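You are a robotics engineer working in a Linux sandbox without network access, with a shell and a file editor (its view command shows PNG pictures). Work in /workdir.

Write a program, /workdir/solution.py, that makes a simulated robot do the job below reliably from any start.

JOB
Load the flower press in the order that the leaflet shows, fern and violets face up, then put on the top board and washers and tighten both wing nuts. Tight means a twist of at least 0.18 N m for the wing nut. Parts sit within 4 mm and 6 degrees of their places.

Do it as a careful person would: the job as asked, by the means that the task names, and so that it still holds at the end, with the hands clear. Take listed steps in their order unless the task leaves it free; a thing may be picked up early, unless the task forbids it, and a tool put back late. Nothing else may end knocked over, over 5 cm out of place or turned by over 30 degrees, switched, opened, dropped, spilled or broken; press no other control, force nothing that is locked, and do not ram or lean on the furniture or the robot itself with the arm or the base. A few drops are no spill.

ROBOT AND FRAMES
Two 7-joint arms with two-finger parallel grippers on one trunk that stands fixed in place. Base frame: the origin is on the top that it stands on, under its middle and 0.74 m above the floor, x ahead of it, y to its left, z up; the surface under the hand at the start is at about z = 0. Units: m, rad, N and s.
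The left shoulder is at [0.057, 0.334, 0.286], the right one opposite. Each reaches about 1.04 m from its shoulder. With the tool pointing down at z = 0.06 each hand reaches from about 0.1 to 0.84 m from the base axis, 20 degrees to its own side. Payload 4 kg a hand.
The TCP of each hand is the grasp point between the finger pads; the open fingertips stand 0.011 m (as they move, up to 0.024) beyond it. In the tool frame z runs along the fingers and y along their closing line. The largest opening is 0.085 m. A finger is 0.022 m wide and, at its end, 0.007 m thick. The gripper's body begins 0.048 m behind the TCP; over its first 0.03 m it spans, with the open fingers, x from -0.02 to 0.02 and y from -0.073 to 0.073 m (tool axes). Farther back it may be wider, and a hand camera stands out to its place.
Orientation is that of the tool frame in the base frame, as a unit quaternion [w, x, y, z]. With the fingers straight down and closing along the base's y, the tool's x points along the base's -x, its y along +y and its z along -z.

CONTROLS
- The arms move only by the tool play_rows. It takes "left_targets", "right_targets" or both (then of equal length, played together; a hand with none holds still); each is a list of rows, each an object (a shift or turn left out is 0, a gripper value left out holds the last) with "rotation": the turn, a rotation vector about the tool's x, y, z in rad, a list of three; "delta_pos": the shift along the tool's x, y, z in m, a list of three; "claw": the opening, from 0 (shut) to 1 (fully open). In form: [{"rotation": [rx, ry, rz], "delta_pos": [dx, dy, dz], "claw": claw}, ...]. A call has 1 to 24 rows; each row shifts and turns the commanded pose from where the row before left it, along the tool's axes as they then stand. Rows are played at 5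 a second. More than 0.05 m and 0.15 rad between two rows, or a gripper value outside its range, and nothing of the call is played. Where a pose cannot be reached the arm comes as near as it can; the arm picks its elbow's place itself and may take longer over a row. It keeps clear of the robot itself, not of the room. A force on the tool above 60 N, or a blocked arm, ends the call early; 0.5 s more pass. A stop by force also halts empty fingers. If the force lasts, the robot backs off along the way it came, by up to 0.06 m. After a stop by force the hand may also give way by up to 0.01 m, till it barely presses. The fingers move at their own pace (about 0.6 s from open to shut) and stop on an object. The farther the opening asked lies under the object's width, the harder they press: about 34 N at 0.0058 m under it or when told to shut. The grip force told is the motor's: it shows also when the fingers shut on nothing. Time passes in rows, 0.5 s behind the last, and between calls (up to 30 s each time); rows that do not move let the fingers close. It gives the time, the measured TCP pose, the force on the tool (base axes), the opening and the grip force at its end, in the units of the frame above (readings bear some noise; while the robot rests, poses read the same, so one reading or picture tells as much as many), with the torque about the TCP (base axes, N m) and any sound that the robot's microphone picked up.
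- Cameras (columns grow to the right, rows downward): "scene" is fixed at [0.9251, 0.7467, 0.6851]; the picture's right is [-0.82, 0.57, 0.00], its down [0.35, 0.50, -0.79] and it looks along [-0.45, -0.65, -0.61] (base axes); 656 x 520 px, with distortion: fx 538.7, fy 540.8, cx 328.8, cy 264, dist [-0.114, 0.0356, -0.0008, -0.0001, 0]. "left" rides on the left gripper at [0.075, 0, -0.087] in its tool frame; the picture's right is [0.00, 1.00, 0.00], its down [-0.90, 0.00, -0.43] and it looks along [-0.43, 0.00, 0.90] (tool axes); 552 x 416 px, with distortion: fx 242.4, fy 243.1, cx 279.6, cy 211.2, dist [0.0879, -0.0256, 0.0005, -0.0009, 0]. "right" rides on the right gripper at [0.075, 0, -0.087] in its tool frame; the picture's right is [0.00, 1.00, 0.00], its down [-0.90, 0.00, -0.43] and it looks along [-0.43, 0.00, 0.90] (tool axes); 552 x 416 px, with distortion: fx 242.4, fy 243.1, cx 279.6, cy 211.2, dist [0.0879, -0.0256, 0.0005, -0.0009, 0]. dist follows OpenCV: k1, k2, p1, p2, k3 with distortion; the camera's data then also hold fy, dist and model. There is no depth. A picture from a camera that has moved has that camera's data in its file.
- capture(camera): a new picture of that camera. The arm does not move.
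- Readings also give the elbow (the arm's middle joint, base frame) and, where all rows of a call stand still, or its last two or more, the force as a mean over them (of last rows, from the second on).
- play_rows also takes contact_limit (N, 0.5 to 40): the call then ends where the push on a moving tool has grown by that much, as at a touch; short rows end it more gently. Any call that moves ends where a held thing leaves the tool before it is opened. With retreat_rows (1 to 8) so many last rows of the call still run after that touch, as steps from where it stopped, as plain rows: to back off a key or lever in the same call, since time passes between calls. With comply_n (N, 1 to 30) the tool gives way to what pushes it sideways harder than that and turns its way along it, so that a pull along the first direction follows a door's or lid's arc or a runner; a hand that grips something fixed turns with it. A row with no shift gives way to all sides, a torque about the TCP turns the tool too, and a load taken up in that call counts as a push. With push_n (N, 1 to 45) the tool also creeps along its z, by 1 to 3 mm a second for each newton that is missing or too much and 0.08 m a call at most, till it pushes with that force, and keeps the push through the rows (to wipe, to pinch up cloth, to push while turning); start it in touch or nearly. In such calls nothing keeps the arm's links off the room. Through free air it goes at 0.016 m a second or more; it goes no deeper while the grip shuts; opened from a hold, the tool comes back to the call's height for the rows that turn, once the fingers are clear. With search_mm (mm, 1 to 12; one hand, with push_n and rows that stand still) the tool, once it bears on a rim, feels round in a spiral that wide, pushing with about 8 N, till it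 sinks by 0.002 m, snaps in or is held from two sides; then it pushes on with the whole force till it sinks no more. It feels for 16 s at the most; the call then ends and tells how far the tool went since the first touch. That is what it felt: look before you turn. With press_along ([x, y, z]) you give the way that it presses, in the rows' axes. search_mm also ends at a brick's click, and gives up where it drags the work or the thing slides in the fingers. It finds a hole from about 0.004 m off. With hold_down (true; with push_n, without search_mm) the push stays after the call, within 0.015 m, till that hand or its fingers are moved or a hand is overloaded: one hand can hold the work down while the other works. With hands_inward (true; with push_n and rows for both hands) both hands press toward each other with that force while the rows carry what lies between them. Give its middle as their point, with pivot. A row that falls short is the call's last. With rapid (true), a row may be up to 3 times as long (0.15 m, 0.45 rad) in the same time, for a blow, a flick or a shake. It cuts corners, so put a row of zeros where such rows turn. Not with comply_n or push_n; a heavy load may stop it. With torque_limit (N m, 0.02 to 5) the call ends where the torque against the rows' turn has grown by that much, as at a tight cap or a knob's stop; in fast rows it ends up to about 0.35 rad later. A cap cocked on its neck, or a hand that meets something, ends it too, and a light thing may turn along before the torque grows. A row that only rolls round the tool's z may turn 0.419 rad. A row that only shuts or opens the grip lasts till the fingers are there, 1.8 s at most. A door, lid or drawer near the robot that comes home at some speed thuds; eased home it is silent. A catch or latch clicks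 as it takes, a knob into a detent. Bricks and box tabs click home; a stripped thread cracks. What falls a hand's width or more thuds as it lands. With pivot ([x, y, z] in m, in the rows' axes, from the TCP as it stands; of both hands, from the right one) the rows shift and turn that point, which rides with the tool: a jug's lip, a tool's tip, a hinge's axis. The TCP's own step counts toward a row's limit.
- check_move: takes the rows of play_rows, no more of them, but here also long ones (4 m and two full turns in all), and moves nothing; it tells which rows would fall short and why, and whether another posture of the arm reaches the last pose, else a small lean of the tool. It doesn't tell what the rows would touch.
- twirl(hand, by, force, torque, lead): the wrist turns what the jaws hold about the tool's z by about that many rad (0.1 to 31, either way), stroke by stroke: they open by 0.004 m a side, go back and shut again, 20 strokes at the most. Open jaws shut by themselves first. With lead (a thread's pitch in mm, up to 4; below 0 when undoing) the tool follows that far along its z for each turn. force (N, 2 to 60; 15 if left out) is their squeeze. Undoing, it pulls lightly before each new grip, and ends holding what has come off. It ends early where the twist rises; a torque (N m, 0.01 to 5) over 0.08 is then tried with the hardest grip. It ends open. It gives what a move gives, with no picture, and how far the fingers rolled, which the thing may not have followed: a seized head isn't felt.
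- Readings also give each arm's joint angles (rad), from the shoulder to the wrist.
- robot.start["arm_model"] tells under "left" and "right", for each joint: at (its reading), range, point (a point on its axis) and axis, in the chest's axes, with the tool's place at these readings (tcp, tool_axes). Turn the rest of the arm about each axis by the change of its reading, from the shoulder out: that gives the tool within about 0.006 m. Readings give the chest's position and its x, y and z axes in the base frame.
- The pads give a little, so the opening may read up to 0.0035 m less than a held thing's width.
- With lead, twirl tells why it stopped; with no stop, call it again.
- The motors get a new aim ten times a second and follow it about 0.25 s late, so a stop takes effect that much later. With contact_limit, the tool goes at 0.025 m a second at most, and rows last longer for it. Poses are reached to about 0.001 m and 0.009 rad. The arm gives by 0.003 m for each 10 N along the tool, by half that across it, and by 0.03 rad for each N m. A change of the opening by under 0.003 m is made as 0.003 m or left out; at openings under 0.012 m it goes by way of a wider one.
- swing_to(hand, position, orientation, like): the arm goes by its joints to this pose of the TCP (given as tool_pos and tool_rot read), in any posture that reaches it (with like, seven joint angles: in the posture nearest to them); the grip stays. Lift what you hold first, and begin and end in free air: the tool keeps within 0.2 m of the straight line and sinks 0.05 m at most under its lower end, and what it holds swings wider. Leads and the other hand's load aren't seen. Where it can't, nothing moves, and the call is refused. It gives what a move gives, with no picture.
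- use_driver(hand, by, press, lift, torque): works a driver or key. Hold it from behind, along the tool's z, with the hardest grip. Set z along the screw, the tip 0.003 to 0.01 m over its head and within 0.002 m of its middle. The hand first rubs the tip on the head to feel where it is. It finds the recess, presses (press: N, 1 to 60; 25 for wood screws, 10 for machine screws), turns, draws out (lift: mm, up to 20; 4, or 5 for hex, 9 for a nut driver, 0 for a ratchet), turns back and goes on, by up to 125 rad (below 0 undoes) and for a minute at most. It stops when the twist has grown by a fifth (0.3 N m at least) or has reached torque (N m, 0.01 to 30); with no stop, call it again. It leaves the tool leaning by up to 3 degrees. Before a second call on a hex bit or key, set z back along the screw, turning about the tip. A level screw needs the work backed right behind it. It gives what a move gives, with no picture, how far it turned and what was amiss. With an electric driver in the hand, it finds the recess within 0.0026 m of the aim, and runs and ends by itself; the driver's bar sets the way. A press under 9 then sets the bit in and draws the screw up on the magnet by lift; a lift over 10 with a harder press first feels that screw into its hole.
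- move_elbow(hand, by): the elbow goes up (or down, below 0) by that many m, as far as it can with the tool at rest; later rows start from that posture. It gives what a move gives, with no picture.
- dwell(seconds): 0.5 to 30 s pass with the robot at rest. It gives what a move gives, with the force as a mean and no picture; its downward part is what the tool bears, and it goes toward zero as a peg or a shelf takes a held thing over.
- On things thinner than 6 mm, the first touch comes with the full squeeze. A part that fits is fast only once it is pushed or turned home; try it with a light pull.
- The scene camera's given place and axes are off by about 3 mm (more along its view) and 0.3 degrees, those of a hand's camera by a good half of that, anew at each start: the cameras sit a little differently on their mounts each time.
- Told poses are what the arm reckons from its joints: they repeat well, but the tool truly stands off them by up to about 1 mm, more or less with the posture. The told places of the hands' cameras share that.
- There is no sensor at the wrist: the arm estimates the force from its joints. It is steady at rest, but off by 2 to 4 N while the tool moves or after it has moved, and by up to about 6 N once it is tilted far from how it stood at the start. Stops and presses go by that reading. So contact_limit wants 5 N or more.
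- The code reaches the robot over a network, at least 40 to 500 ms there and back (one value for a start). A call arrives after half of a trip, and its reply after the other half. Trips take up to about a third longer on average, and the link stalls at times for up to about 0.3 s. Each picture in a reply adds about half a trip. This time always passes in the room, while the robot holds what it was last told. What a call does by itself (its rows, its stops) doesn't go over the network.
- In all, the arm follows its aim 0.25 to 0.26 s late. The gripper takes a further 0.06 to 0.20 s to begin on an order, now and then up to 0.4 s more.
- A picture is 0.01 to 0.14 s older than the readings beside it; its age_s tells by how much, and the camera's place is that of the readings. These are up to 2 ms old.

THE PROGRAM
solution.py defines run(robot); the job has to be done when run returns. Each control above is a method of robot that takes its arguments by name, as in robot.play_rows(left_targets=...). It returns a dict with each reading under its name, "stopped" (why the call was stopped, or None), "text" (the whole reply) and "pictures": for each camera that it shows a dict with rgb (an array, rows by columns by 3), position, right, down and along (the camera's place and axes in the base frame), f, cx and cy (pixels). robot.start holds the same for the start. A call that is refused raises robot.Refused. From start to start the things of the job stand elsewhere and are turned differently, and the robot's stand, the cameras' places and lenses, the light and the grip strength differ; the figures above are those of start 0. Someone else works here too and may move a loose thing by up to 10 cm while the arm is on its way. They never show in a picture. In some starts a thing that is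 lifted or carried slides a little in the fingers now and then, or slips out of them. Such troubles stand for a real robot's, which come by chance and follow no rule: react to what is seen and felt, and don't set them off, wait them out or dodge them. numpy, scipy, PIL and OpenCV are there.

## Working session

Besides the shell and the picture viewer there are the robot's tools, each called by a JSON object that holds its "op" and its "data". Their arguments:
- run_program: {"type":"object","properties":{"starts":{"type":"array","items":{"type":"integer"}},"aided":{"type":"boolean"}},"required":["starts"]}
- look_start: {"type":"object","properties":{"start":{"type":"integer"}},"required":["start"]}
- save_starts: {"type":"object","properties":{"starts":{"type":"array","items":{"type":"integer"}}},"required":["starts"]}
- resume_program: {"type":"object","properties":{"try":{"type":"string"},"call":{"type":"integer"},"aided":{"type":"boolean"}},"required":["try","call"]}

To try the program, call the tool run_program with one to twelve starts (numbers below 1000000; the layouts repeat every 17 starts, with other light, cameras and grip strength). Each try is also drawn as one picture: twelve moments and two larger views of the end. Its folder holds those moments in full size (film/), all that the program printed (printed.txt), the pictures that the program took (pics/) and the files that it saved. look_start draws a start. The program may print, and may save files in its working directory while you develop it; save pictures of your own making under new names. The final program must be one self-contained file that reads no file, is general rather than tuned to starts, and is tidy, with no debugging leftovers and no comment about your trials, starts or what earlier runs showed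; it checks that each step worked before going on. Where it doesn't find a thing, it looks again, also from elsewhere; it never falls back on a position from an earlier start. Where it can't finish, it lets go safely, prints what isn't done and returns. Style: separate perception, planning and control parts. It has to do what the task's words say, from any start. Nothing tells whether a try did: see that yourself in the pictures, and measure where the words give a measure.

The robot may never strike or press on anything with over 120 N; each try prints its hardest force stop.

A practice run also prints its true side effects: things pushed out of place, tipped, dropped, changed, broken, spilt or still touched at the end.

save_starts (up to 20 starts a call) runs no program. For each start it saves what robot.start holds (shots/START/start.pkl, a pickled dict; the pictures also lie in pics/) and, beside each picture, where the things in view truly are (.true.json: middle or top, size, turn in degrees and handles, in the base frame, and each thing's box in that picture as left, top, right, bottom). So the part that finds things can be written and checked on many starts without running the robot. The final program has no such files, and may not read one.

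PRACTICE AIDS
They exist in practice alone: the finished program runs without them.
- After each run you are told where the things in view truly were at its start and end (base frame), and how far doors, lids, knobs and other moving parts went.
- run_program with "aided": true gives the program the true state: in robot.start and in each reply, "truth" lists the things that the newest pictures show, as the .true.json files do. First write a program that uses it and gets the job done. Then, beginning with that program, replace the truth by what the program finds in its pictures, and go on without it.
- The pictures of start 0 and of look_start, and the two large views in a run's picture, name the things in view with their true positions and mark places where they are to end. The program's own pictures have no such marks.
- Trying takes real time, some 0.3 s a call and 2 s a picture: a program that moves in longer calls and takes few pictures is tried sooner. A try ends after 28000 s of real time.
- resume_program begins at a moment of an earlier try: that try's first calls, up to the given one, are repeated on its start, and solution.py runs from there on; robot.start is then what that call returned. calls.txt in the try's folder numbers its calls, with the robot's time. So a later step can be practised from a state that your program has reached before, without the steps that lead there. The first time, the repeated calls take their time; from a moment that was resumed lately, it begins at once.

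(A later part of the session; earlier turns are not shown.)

```bash
cd /workdir; ls; ls src dev runs; wc -l src/*.py dev/*.py; cat dev/build.sh; cat src/00_common.py
```

```text
__pycache__
dev
pics
runs
shots
solution.py
src
start0
dev:
a.png
b.png
build.sh
col.py
env.py
exp1.py
exp2.py
leaf.py
leaf2.py
lib0.py
m0.png
m1.png
m2.png
mont.py
sheet.py
t1.py
t2.py
t3.py
t4.py
t5.py
t6.py
tab.py
tab2.py
trace.py
truth.py
v1.py
v2.py
v3.py
v4.py
v5.py
v6.py

runs:
002_start1
003_start0
005_start0
006_start0
007_start0
008_start0
009_start0
010_start13
010_start15
010_start2
010_start5
010_start8
010_start9

src:
00_common.py
10_perception.py
11_brass.py
20_planning.py
21_grasps.py
30_control.py
40_scout.py
41_skills.py
42_job.py
   150 src/00_common.py
   418 src/10_perception.py
   154 src/11_brass.py
   249 src/20_planning.py
   158 src/21_grasps.py
   253 src/30_control.py
   165 src/40_scout.py
   259 src/41_skills.py
   104 src/42_job.py
    46 dev/col.py
    13 dev/env.py
    49 dev/exp1.py
    10 dev/exp2.py
    16 dev/leaf.py
    13 dev/leaf2.py
   110 dev/lib0.py
    10 dev/mont.py
    33 dev/sheet.py
    19 dev/t1.py
    20 dev/t2.py
    14 dev/t3.py
    31 dev/t4.py
    16 dev/t5.py
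    17 dev/t6.py
     7 dev/tab.py
     6 dev/tab2.py
    74 dev/trace.py
     6 dev/truth.py
    10 dev/v1.py
    15 dev/v2.py
     8 dev/v3.py
    26 dev/v4.py
    14 dev/v5.py
    13 dev/v6.py
  2506 total
#!/bin/bash
# usage: dev/build.sh extra files... (appended after the src parts)
cd /workdir; cat src/*.py "$@" > solution.py; python3 -m py_compile solution.py && wc -l solution.py
"""Load a flower press as its leaflet shows and tighten both wing nuts.

The file has four parts: perception (pictures to poses), planning (reach, clearance, routes and
grasps), control (arm motions) and the job, which strings them together and checks every step.

Lengths are in metres and angles in radians. A tool pose is the vector (x, y, z, yaw, pitch, roll):
with all angles zero the fingers point straight down; a positive pitch lifts the hand's camera.
"""
import copy
import itertools
from contextlib import suppress
from dataclasses import dataclass, field
from functools import cache, cached_property

import cv2
import numpy as np
from scipy import ndimage
from scipy.optimize import least_squares, linear_sum_assignment, minimize
from scipy.spatial.transform import Rotation

# ======================================================================================
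# Dimensions and small helpers
# ======================================================================================

BASE_SIZE = (0.196, 0.076, 0.020)
STUD_OFFSET = 0.072                 # from the middle of the press to each stud
STUD_TOP = 0.064
RACK_SIZE = (0.260, 0.316, 0.006)   # the plate; its rails run along the second axis
RAIL_TOP, RAIL_WIDTH, RAIL_SPACING = 0.014, 0.010, 0.090
RAILS_MIDDLE = 0.026                # from the middle of the plate
LEAFLET_WIDTH, LEAFLET_LENGTH, LEAFLET_LEAN = 0.42, 0.305, np.radians(30)
LAYER_SIZE = {"vent card": (0.172, 0.050, 0.003),
              "fern blotter": (0.172, 0.050, 0.002),
              "violet blotter": (0.172, 0.050, 0.002),
              "cover blotter": (0.172, 0.050, 0.002),
              "top board": (0.196, 0.054, 0.012)}
LAYER_COUNT = {"vent card": 3, "cover blotter": 2, "fern blotter": 1, "violet blotter": 1, "top board": 1}
WASHER_RADIUS, WASHER_BORE, WASHER_THICKNESS = 0.009, 0.0033, 0.0016
HUB_RADIUS, HUB_HEIGHT, NUT_BORE = 0.007, 0.010, 0.003
NUT_SPAN, NUT_HEIGHT, WING_THICKNESS = 0.036, 0.019, 0.003
WING_OUTLINE = np.array([(5.7, 1.8), (12.2, 4.3), (18.0, 12.0), (17.8, 17.0), (14.3, 19.0),
                         (9.3, 16.2), (5.7, 9.7)]) / 1000     # (out from the axis, up from the foot)
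WING_TIP_HEIGHT = 0.0145            # middle of the flat on a wing's tip
FREE_RUN = 0.007                    # a nut slides this far onto its stud before the thread takes
THREAD_PITCH = 0.001

SIDES = {"left": 1, "right": -1}
MAX_GAP = 0.085
PAD_HALF_WIDTH = 0.011
CAMERA_OFFSET = np.array([0.075, 0.0, -0.087])
CAMERA_AXIS = np.array([-0.43, 0.0, 0.903])
CAMERA_DOWN_PITCH = np.radians(25.5)
UP = np.array([0.0, 0.0, 1.0])


class Trouble(Exception):
    """A step did not work out; the caller may look again and retry it."""


def wrap(angle, period=2 * np.pi):
    return (angle + period / 2) % period - period / 2


def unit(vector):
    return vector / np.maximum(np.linalg.norm(vector, axis=-1, keepdims=True), 1e-12)


def heading(angle):
    return np.array([np.cos(angle), np.sin(angle), 0.0])


def turn(rotation_vector):
    return cv2.Rodrigues(np.asarray(rotation_vector, float))[0]


def turn_z(angle):
    c, s = np.cos(angle), np.sin(angle)
    return np.array([[c, -s, 0.0], [s, c, 0.0], [0.0, 0.0, 1.0]])


def tool_axes(pose):
    """The tool's x, y and z as columns, for one pose or for an array of poses."""
    return Rotation.from_euler("ZYX", np.asarray(pose, float)[..., 3:] + [0, np.pi, 0]).as_matrix()


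def tool_pose(position, axes, near_yaw=0.0):
    """The inverse of tool_axes, with the yaw on the branch nearest to near_yaw."""
    yaw, pitch, roll = Rotation.from_matrix(axes @ np.diag([-1.0, 1.0, -1.0])).as_euler("ZYX")
    return np.array([*position, near_yaw + wrap(yaw - near_yaw), pitch, -roll])


def shifted(pose, shift):
    return np.concatenate([pose[:3] + shift, pose[3:]])


def raised(pose, height):
    return shifted(pose, height * UP)


def fingertip_depth(gap):
    """How far the fingertips stand beyond the TCP at this opening."""
    return np.interp(gap, [0.0, 0.017, 0.036, 0.050, 0.064, 0.075, 0.085],
                     [0.0240, 0.0242, 0.0229, 0.0210, 0.0178, 0.0145, 0.0108])


@dataclass(eq=False)
class Body:
    """The pose of a thing: a point of it and its axes (as columns)."""
    position: np.ndarray
    axes: np.ndarray
    kind: str = ""
    score: float = 0.0

    @classmethod
    def level(cls, x, y, z, yaw, kind="", score=0.0):
        return cls(np.array([x, y, z], float), turn_z(yaw), kind, score)

    @property
    def yaw(self):
        return np.arctan2(self.axes[1, 0], self.axes[0, 0])

    @property
    def tilt(self):
        return np.arccos(np.clip(self.axes[2, 2], -1, 1))

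    def to_world(self, points):
        return self.position + np.asarray(points, float) @ self.axes.T

    def to_local(self, points):
        return (np.asarray(points, float) - self.position) @ self.axes

    def moved(self, shift, rotation_vector):
        """This pose after a shift and a turn, both given in its own axes."""
        return Body(self.to_world(shift), self.axes @ turn(rotation_vector), self.kind, self.score)

    def seen_from(self, frame):
        return Body(frame.to_local(self.position), frame.axes.T @ self.axes, self.kind, self.score)

    def carried_by(self, frame):
        return Body(frame.to_world(self.position), frame.axes @ self.axes, self.kind, self.score)


def tool_frame(pose):
    return Body(np.array(pose[:3]), tool_axes(pose))


def pose_for(held, target):
    """The tool pose that brings a held thing, given in tool axes, to target."""
    axes = target.axes @ held.axes.T
    return tool_pose(target.position - axes @ held.position, axes)
```

```bash
cd /workdir; cat src/10_perception.py
```

```text
# ======================================================================================
# Perception: pictures and colours
# ======================================================================================

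# A tone is log(red / green), log(green / blue) and the mean log brightness.
MATERIALS = [("table", 0.15, 0.26, 4.98), ("rack", 0.01, 0.02, 4.62), ("wood", 0.27, 0.16, 4.38),
             ("vent card", 0.26, 0.43, 4.90), ("cover blotter", 0.03, 0.05, 5.40),
             ("fern blotter", -0.19, 0.34, 5.06), ("fern blotter", -0.33, 0.42, 4.35),
             ("violet blotter", 0.29, -0.05, 5.28), ("violet blotter", 0.30, -0.50, 4.55),
             ("brass", 0.27, 0.85, 4.40), ("dark", 0.06, 0.10, 3.20)]
MATERIAL_TONES = np.array([row[1:] for row in MATERIALS], np.float32)
TONE_SPREAD = np.array([0.05, 0.06, 0.24], np.float32)
WORK_AREA = np.array([[-0.10, -0.70], [0.95, 0.70]])


def tone_of(colours):
    logs = np.log(colours + 4)
    return np.stack([logs[..., 0] - logs[..., 1], logs[..., 1] - logs[..., 2], logs.mean(axis=-1)], axis=-1)


def material_costs(tones):
    return (((tones[..., None, :] - MATERIAL_TONES) / TONE_SPREAD) ** 2).sum(axis=-1)


def material_of(kind):
    return "wood" if kind in ("top board", "press base") else kind


def pixel_values(image, pixels):
    flat = pixels.reshape(-1, 2).astype(np.float32)
    padded = np.resize(flat, (-(-len(flat) // 1024), 1024, 2))
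    values = cv2.remap(image, padded, None, cv2.INTER_LINEAR, borderMode=cv2.BORDER_REPLICATE)
    return values.reshape(-1, *image.shape[2:])[:len(flat)].reshape(*pixels.shape[:-1], *image.shape[2:])


class View:
    """A picture with the place of its camera and, for a hand's camera, of the tool."""

    def __init__(self, picture):
        self.rgb = picture["rgb"].astype(np.float32)
        self.camera = Body(np.array(picture["position"], float),
                           np.column_stack([picture[axis] for axis in ("right", "down", "along")]))
        self.focal = np.array([picture["f"], picture.get("fy", picture["f"])])
        self.centre = np.array([picture["cx"], picture["cy"]])
        self.distortion = np.array(picture.get("dist", np.zeros(5)), float)
        self.hidden = np.zeros(self.rgb.shape[:2], np.uint8)
        self.tool = None

    @property
    def eye(self):
        return self.camera.position

    def project(self, points, camera=None):
        local = (camera or self.camera).to_local(points)
        flat = np.clip(local[..., :2] / np.maximum(local[..., 2:], 1e-3), -1.35, 1.35)
        x, y = flat[..., 0], flat[..., 1]
        k1, k2, p1, p2, k3 = self.distortion
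        r2 = x * x + y * y
        scale = 1 + r2 * (k1 + r2 * (k2 + r2 * k3)) + 2 * (p1 * y + p2 * x)
        return np.stack([x * scale + p2 * r2, y * scale + p1 * r2], axis=-1) * self.focal + self.centre

    def ray(self, pixel):
        flat = cv2.undistortPoints(((pixel - self.centre) / self.focal).reshape(1, 1, 2), np.eye(3), self.distortion)
        return self.camera.axes @ unit(np.append(flat[0, 0], 1.0))

    def inside(self, pixels, margin=1):
        return ((pixels >= margin) & (pixels <= np.array(self.rgb.shape[1::-1]) - 1 - margin)).all(axis=-1)

    def sees(self, points, margin=1):
        """Whether the points are in the picture and not behind what is known to hide them."""
        pixels = self.project(points)
        seen = self.inside(pixels, margin) & (self.camera.to_local(points)[..., 2] > 0.02)
        return seen & (pixel_values(self.hidden, pixels) == 0)

    def pixel_size(self, point):
        return self.camera.to_local(point)[2] / self.focal[0]

    def behind(self, *things):
        """This view, with what lies behind these convex things (given by their corners) left out."""
        view = copy.copy(self)
        mask = np.zeros_like(self.hidden)
        for corners in things:
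            cv2.fillConvexPoly(mask, cv2.convexHull(self.project(corners).round().astype(np.int32)), 255)
        view.hidden = self.hidden | cv2.dilate(mask, np.ones((5, 5)))
        return view

    @cached_property
    def cast(self):
        """How the tones in this picture differ from the usual ones, judged by what stands on the table."""
        ground = ground_grid(0.012, 0.0).reshape(-1, 3)
        ground = ground[self.sees(ground) & (np.linalg.norm(ground - [0.45, 0, 0], axis=1) < 0.55)]
        cast = np.zeros(3, np.float32)
        tones = tone_of(pixel_values(self.rgb, self.project(ground))) if len(ground) else np.zeros((0, 3))
        for _ in range(6):
            nearest = material_costs(tones - cast).argmin(axis=1)
            plain = nearest < 2
            if plain.sum() > 20:
                cast = np.median(tones[plain] - MATERIAL_TONES[nearest[plain]], axis=0).astype(np.float32)
        return cast

    @cached_property
    def tones(self):
        return tone_of(cv2.GaussianBlur(self.rgb, (0, 0), 0.7)) - self.cast

    @cached_property
    def shares(self):
        costs = material_costs(self.tones)
        odds = np.exp(-0.5 * (costs - costs.min(axis=-1, keepdims=True)))
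        return odds / odds.sum(axis=-1, keepdims=True)

    def share(self, *materials):
        """For each pixel, how surely it shows one of these materials."""
        return self.shares[..., [row[0] in materials for row in MATERIALS]].sum(axis=-1)

    def share_at(self, points, *materials):
        points = points[self.sees(points)]
        return pixel_values(self.share(*materials), self.project(points)).mean() if len(points) else 0.0


def finger_parts(gap):
    """The corners of the fingers' pads and links, in tool axes."""
    tip, inner = fingertip_depth(gap), gap / 2
    pad = [(x, inner + y, tip + z) for x in (-0.011, 0.011)
           for y, z in ((0, 0), (0.007, 0), (0, -0.038), (0.014, -0.034))]
    link = [(x, y, z) for x in (-0.019, 0.019)
            for y, z in ((inner + 0.002, tip - 0.040), (inner + 0.016, tip - 0.034), (0.012, -0.070),
                         (inner + 0.034, tip - 0.055), (0.070, -0.070))]
    palm = [(x, y, z) for x, z in ((0.019, -0.048), (-0.019, -0.048), (0.037, -0.078)) for y in (0, 0.035)]
    return [np.array(part) * [1, side, 1] for part in (pad, link, palm) for side in (1, -1)]


def ground_grid(step, height):
    x, y = np.meshgrid(*(np.arange(low, high, step) for low, high in WORK_AREA.T))
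    return np.stack([x, y, np.full_like(x, height)], axis=-1)


# ======================================================================================
# Perception: the leaflet
# ======================================================================================

PANEL_PITCH = np.array([0.0803, -0.0873])
FIRST_PANEL = np.array([-0.1605, 0.2265])
PANEL_SLOPE = -0.3                  # of the layers that the panels show
PRINTED_TONES = {"vent card": (0.27, 0.55, -0.50), "cover blotter": (0.0, 0.04, -0.12),
                 "fern blotter": (-0.25, 0.28, -0.45), "violet blotter": (0.28, -0.08, -0.42),
                 "top board": (0.25, 0.08, -1.05)}          # against the paper


def panel_middle(index):
    return FIRST_PANEL + PANEL_PITCH * [index % 5, index // 5]


def leaflet_pattern(step):
    """Points on the leaflet with the brightness that its print has there."""
    def at(u, v):
        return int(1000 * u + 500 * LEAFLET_WIDTH), int(1000 * v)

    sheet = np.ones(at(LEAFLET_WIDTH / 2, LEAFLET_LENGTH)[::-1], np.float32)
    cv2.rectangle(sheet, at(-0.195, 0.274), at(0.016, 0.295), 0.6, -1)
    cv2.rectangle(sheet, at(0.047, 0.018), at(0.195, 0.074), 0.25, -1)
    cv2.line(sheet, at(-0.080, 0.060), at(0.0, 0.036), 0.25, 40)
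    for index in range(11):
        u, v = panel_middle(index)
        cv2.line(sheet, at(u - 0.022, v - 0.005), at(u + 0.022, v - 0.019), 0.6, 25)
    u, v = (grid.ravel() for grid in np.meshgrid(np.arange(step / 2, LEAFLET_WIDTH, step),
                                                 np.arange(step / 2, LEAFLET_LENGTH, step)))
    brightness = pixel_values(cv2.GaussianBlur(sheet, (0, 0), 450 * step), 1000 * np.column_stack([u, v]))
    return np.column_stack([u - LEAFLET_WIDTH / 2, v, 0 * u]), unit(brightness - brightness.mean())


def leaflet_at(x, y, yaw):
    return Body(np.array([x, y, 0.0]), turn_z(yaw) @ turn([np.pi / 2 - LEAFLET_LEAN, 0, 0]), "leaflet")


def find_leaflet(view):
    """The leaflet's pose, with the likeness of the picture to its print as the score."""
    def likeness(feet, yaw, pattern, grey):
        pixels = view.project(feet[:, None] + leaflet_at(0, 0, yaw).to_world(pattern[0]))
        values = pixel_values(grey, pixels)
        paper = np.minimum(1, np.median(values, axis=1) / 100)
        return unit(values - values.mean(axis=1, keepdims=True)) @ pattern[1] * view.inside(pixels).mean(axis=1) * paper

    grey = view.rgb.mean(axis=2) / np.exp(view.cast[2])
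    feet = ground_grid(0.02, 0.0).reshape(-1, 3)
    feet = feet[view.inside(view.project(feet + 0.1 * UP)) & (np.linalg.norm(feet - [0.4, 0, 0], axis=1) < 0.5)]
    blurred, coarse, guesses = cv2.GaussianBlur(grey, (0, 0), 0.010 * view.focal[0]), leaflet_pattern(0.028), []
    for yaw in np.radians(np.arange(0, 360, 10)):
        facing = feet[unit(view.eye - feet) @ leaflet_at(0, 0, yaw).axes[:, 2] > 0.25]
        if len(facing):
            scores = likeness(facing, yaw, coarse, blurred)
            guesses += [(scores[i], *facing[i, :2], yaw) for i in np.argsort(-scores)[:3]]
    sharp, fine, best = cv2.GaussianBlur(grey, (0, 0), 1.5), leaflet_pattern(0.008), Body.level(0, 0, 0, 0)
    for _, *guess in sorted(guesses, reverse=True)[:12]:
        guess, score = climb(lambda p: likeness(np.array([[p[0], p[1], 0]]), p[2], fine, sharp)[0],
                             np.array(guess), np.array([0.012, 0.012, 0.08]), 120)
        if score > best.score:
            best = leaflet_at(*guess)
            best.score = score
    return best


def read_leaflet(view, leaflet, kinds):
    """Orders these layers as the panels show them. Also tells how badly the worst panel matches."""
    def tone_along(middle, reach, shift):
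        along = np.linspace(-reach, reach, 21)
        spots = np.vstack([middle + np.column_stack([along, PANEL_SLOPE * along + shift + across])
                           for across in (-0.0015, 0.0, 0.0015)])
        return tone_of(pixel_values(view.rgb, view.project(leaflet.to_world(np.c_[spots, 0 * spots[:, 0]]))).mean(0))

    def costs_at(shift):
        tones = np.array([tone_along(panel_middle(index), 0.022, shift) - tone_along(panel_middle(index), 0.010, 0.020)
                          for index in range(1, len(kinds) + 1)])
        return np.linalg.norm((tones[:, None] - [PRINTED_TONES[kind] for kind in kinds]) / [0.1, 0.13, 0.25], axis=-1)

    readings = []
    for costs in map(costs_at, np.linspace(-0.004, 0.004, 9)):
        panels, chosen = linear_sum_assignment(costs)
        readings.append((costs[panels, chosen].sum(), [kinds[i] for i in chosen], costs[panels, chosen].max()))
    return min(readings)[1:]


def climb(score, start, steps, tries):
    """Maximises score from start by the simplex method. Returns the place and its score."""
    result = minimize(lambda x: -score(start + x * steps), np.zeros(len(start)), method="Nelder-Mead",
                      options={"initial_simplex": np.eye(len(start) + 1, len(start), -1), "maxfev": tries,
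                               "xatol": 0.02, "fatol": np.inf})
    return start + result.x * steps, -result.fun


# ======================================================================================
# Perception: the boxes, which are the press base, the layers and the racks
# ======================================================================================

BOX_SIZE = {**LAYER_SIZE, "press base": BASE_SIZE, "rack": RACK_SIZE}
LYING = np.array([0.02, 0.02, 0, 0, 0, 0.2])        # how far a pose may be off, for each freedom
HELD = np.array([0.006, 0.0005, 0.003, 0.01, 0.08, 0.01])
ANYHOW = np.array([0.02, 0.02, 0.01, 0.15, 0.15, 0.2])
BLOOM = 0.27                        # bright areas look this many pixels too wide
MOUNT_SPREAD = np.array([0.0012, 0.0012, 0.004, 0.002, 0.002, 0.002])


def in_plain_sight(view, leaflet, points):
    """Whether the view shows these points, with neither the fingers nor the leaflet in front of them."""
    if leaflet is None:
        return view.sees(points)
    near, far = leaflet.to_local(view.eye), leaflet.to_local(points)
    crossing = near + (far - near) * (near[2] / np.where(far[..., 2:] == near[2], 1e-9, near[2] - far[..., 2:]))
    on_sheet = np.abs(crossing[..., :2] - [0, LEAFLET_LENGTH / 2]) < np.array([LEAFLET_WIDTH, LEAFLET_LENGTH]) / 2 + 0.006
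    return view.sees(points) & ~(on_sheet.all(axis=-1) & (near[2] * far[..., 2] < 0))


def find_boxes(view, leaflet, kind, top, count, under=()):
    """The likeliest places for a level box of this kind, with its top at that height, under these materials."""
    step, size = 0.005, np.array(BOX_SIZE[kind])
    ground = ground_grid(step, top)
    materials = (material_of(kind), *under)
    evidence = np.where(in_plain_sight(view, leaflet, ground),
                        pixel_values(view.share(*materials), view.project(ground)), 0.3)
    half = int(np.hypot(*size[:2]) / 2 / step) + 6
    offsets = np.stack(np.meshgrid(*[np.arange(-half, half + 1) * step] * 2), axis=-1)
    yaws, scores = np.radians(np.arange(0, 180, 5)), []
    for yaw in yaws:
        excess = (np.abs(offsets @ turn_z(yaw)[:2, :2]) - size[:2] / 2).max(axis=-1)
        within, around = (excess < 0) & (excess > -0.035), (excess > 0.003) & (excess < 0.022)
        scores.append(cv2.filter2D(evidence, -1, within / within.sum() - around / around.sum(),
                                   borderType=cv2.BORDER_CONSTANT))
    best, best_yaw, found = np.max(scores, axis=0), yaws[np.argmax(scores, axis=0)], []
    while len(found) < count and best.max() > 0.25:
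        peak = np.unravel_index(best.argmax(), best.shape)
        found.append(Body.level(*ground[peak][:2], top, best_yaw[peak], kind, best[peak]))
        best[(np.abs(found[-1].to_local(ground)[..., :2]) < size[:2] * 0.7).all(axis=-1)] = 0
    return found


def corners_of(body):
    """The corners of a box, whose own point is the middle of its top, or of a brass part."""
    if body.kind in BRASS_CORNERS:
        return body.to_world(BRASS_CORNERS[body.kind])
    return body.to_world(np.array(list(itertools.product((-0.5, 0.5), (-0.5, 0.5), (-1, 0)))) * BOX_SIZE[body.kind])


def box_outline(kind, eye):
    """Points on the outline that a box shows to the eye, with the outward direction at each.

    The top board's sides merge with its shadow, so only its top face counts.
    """
    size, points, outward = BOX_SIZE[kind], [], []
    bevel = 0.001 if material_of(kind) == "wood" else 0.0
    for axis, sign in itertools.product((0, 1), (1, -1)):
        side = np.zeros((24 if axis else 12, 3))
        side[:, axis] = sign * size[axis] / 2
        side[:, 1 - axis] = np.linspace(-1, 1, len(side)) * (size[1 - axis] / 2 - 0.005)
        side[:, 2] = bevel - size[2] if sign * eye[axis] > size[axis] / 2 and kind != "top board" else -bevel
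        points.append(side)
        outward.append(np.tile(sign * np.eye(3)[axis], (len(side), 1)))
    return np.vstack(points), np.vstack(outward)


@dataclass
class Edges:
    """Where points of a box's outline were found in a view."""
    view: View
    points: np.ndarray
    on_end: np.ndarray
    pixels: np.ndarray
    normals: np.ndarray
    weights: np.ndarray

    def misses(self, body, camera=None):
        return ((self.view.project(body.to_world(self.points), camera) - self.pixels) * self.normals).sum(axis=1)


def find_edges(view, body, reach):
    """Searches across the expected outline, within reach, for the edge of the box's own colour."""
    points, outward = box_outline(body.kind, body.to_local(view.eye))
    seen = view.sees(body.to_world(points), 3)
    points, outward = points[seen], outward[seen]
    if len(points) < 8:
        return None
    pixels = view.project(body.to_world(points))
    along = unit(view.project(body.to_world(points + 0.001 * np.cross(UP, outward))) - pixels)
    normals = along[:, ::-1] * [1, -1]
    normals *= np.sign(((view.project(body.to_world(points + 0.001 * outward)) - pixels) * normals).sum(axis=1))[:, None]

    span = max(2.0, reach / view.pixel_size(body.position))
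    offsets = np.arange(-span - 4, span + 4, 0.5)
    lines = pixels[:, None] + offsets[:, None] * normals[:, None]
    colours = np.mean([pixel_values(view.rgb, lines + aside * along[:, None]) for aside in (-1.5, -0.5, 0.5, 1.5)], 0)
    inner = body.to_world(points * [1, 1, 0] - 0.005 * outward)
    own = np.median(tone_of(pixel_values(view.rgb, view.project(inner))), axis=0)
    difference = tone_of(colours) - own
    alike = np.exp(-0.5 * ((difference / [0.09, 0.11, 0.45]) ** 2).sum(axis=-1))
    if body.kind == "press base":
        alike[difference[..., 2] < -0.15] = 1.0     # its shaded sides
    slope = np.linalg.norm(ndimage.gaussian_filter1d(colours, 1.2, axis=1, order=1), axis=-1)
    merit = (slope * np.roll(alike, 5, axis=1) * (1 - 0.7 * np.roll(alike, -5, axis=1))
             * (slope >= ndimage.maximum_filter1d(slope, 3, axis=1)) * np.exp(-0.5 * (offsets / span) ** 2))
    rows, best = np.arange(len(points)), merit[:, 5:-5].argmax(axis=1) + 5
    before, peak, after = (slope[rows, best + shift] for shift in (-1, 0, 1))
    found = offsets[best] + np.clip(0.25 * (after - before) / np.maximum(2 * peak - before - after, 1e-6), -0.5, 0.5)
    found += BLOOM * np.sign((colours[rows, best + 4] - colours[rows, best - 4]).sum(axis=1))
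    return Edges(view, points, outward[:, 0] != 0, pixels + found[:, None] * normals, normals,
                 np.minimum(1.0, merit[rows, best] / 1.2))


def best_change(misses, spread, tolerance):
    """The change of the freedoms that best cancels misses(change), heeding their spread and not strays."""
    free = spread > 0

    def change(scaled):
        return np.eye(len(spread))[free].T @ scaled * spread

    def residuals(scaled):
        errors, weights = misses(change(scaled))
        return np.concatenate([weights * np.sign(errors) * np.sqrt(np.log1p((errors / tolerance) ** 2)), scaled])

    return change(least_squares(residuals, np.zeros(free.sum()), method="lm", diff_step=None, xtol=1e-4).x)


def fit_box(views, guess, spread=LYING, reach=0.012):
    """Fits a box to its outline in these views. The score is the part of the outline that was found."""
    body, edges = guess, []
    for stage in (1.0, 0.6, 0.3, 0.1):
        edges = [found for found in (find_edges(view, body, reach * stage) for view in views) if found]
        if not edges:
            return Body(guess.position, guess.axes, guess.kind, 0.0)
        weights = np.concatenate([found.weights for found in edges])
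        change = best_change(lambda c: (np.concatenate([found.misses(guess.moved(c[:3], c[3:])) for found in edges]),
                                        weights), spread, 0.4 + 2.5 * stage)
        body = guess.moved(change[:3], change[3:])
    hits = np.concatenate([(np.abs(found.misses(body)) < 1.2) * found.weights for found in edges])
    on_end = np.concatenate([found.on_end for found in edges])
    body.score = min(hits[part].sum() / max(part.sum(), least) for part, least in ((on_end, 8), (~on_end, 20)))
    return body


def has_its_colour(view, body):
    size = BOX_SIZE[body.kind]
    rim = [(u * size[0], side * (size[1] / 2 - 0.005), 0) for u in np.linspace(-0.46, 0.46, 15) for side in (1, -1)]
    materials = (body.kind, "rack") if body.kind == "cover blotter" else (material_of(body.kind),)
    return view.share_at(body.to_world(rim), *materials) > 0.5


def recognise_box(views, leaflet, guess, spread=LYING, under=()):
    """The box that was last known to be at guess, also if it has been moved a little; else None."""
    def attempts():
        yield guess
        nearby = find_boxes(views[0], leaflet, guess.kind, guess.position[2], 3, under)
        yield from (box for box in nearby if np.linalg.norm(box.position - guess.position) < 0.14)

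    for attempt in attempts():
        box = fit_box(views, attempt, spread)
        if box.score > 0.55 and has_its_colour(views[0], box):
            return box
    return None


def fit_mount(views, press):
    """How a hand's camera sits off its told place, from views of the press base from several sides."""
    mount = np.zeros(6)
    body = press
    told = [view.camera for view in views]
    for reach in (0.004, 0.002, 0.001):
        edges = [find_edges(view, body, reach) for view in views]
        weights = np.concatenate([found.weights for found in edges])

        def misses(change):
            moved = press.moved(change[:3], change[3:6])
            return np.concatenate([found.misses(moved, camera.moved(change[6:9], change[9:]))
                                   for found, camera in zip(edges, told)]), weights

        change = best_change(misses, np.concatenate([LYING + [0, 0, 0.0005, 0, 0, 0], MOUNT_SPREAD]), 0.4 + 300 * reach)
        body, mount = press.moved(change[:3], change[3:6]), change[6:]
        for view, camera in zip(views, told):
            view.camera = camera.moved(mount[:3], mount[3:])
    return mount
```

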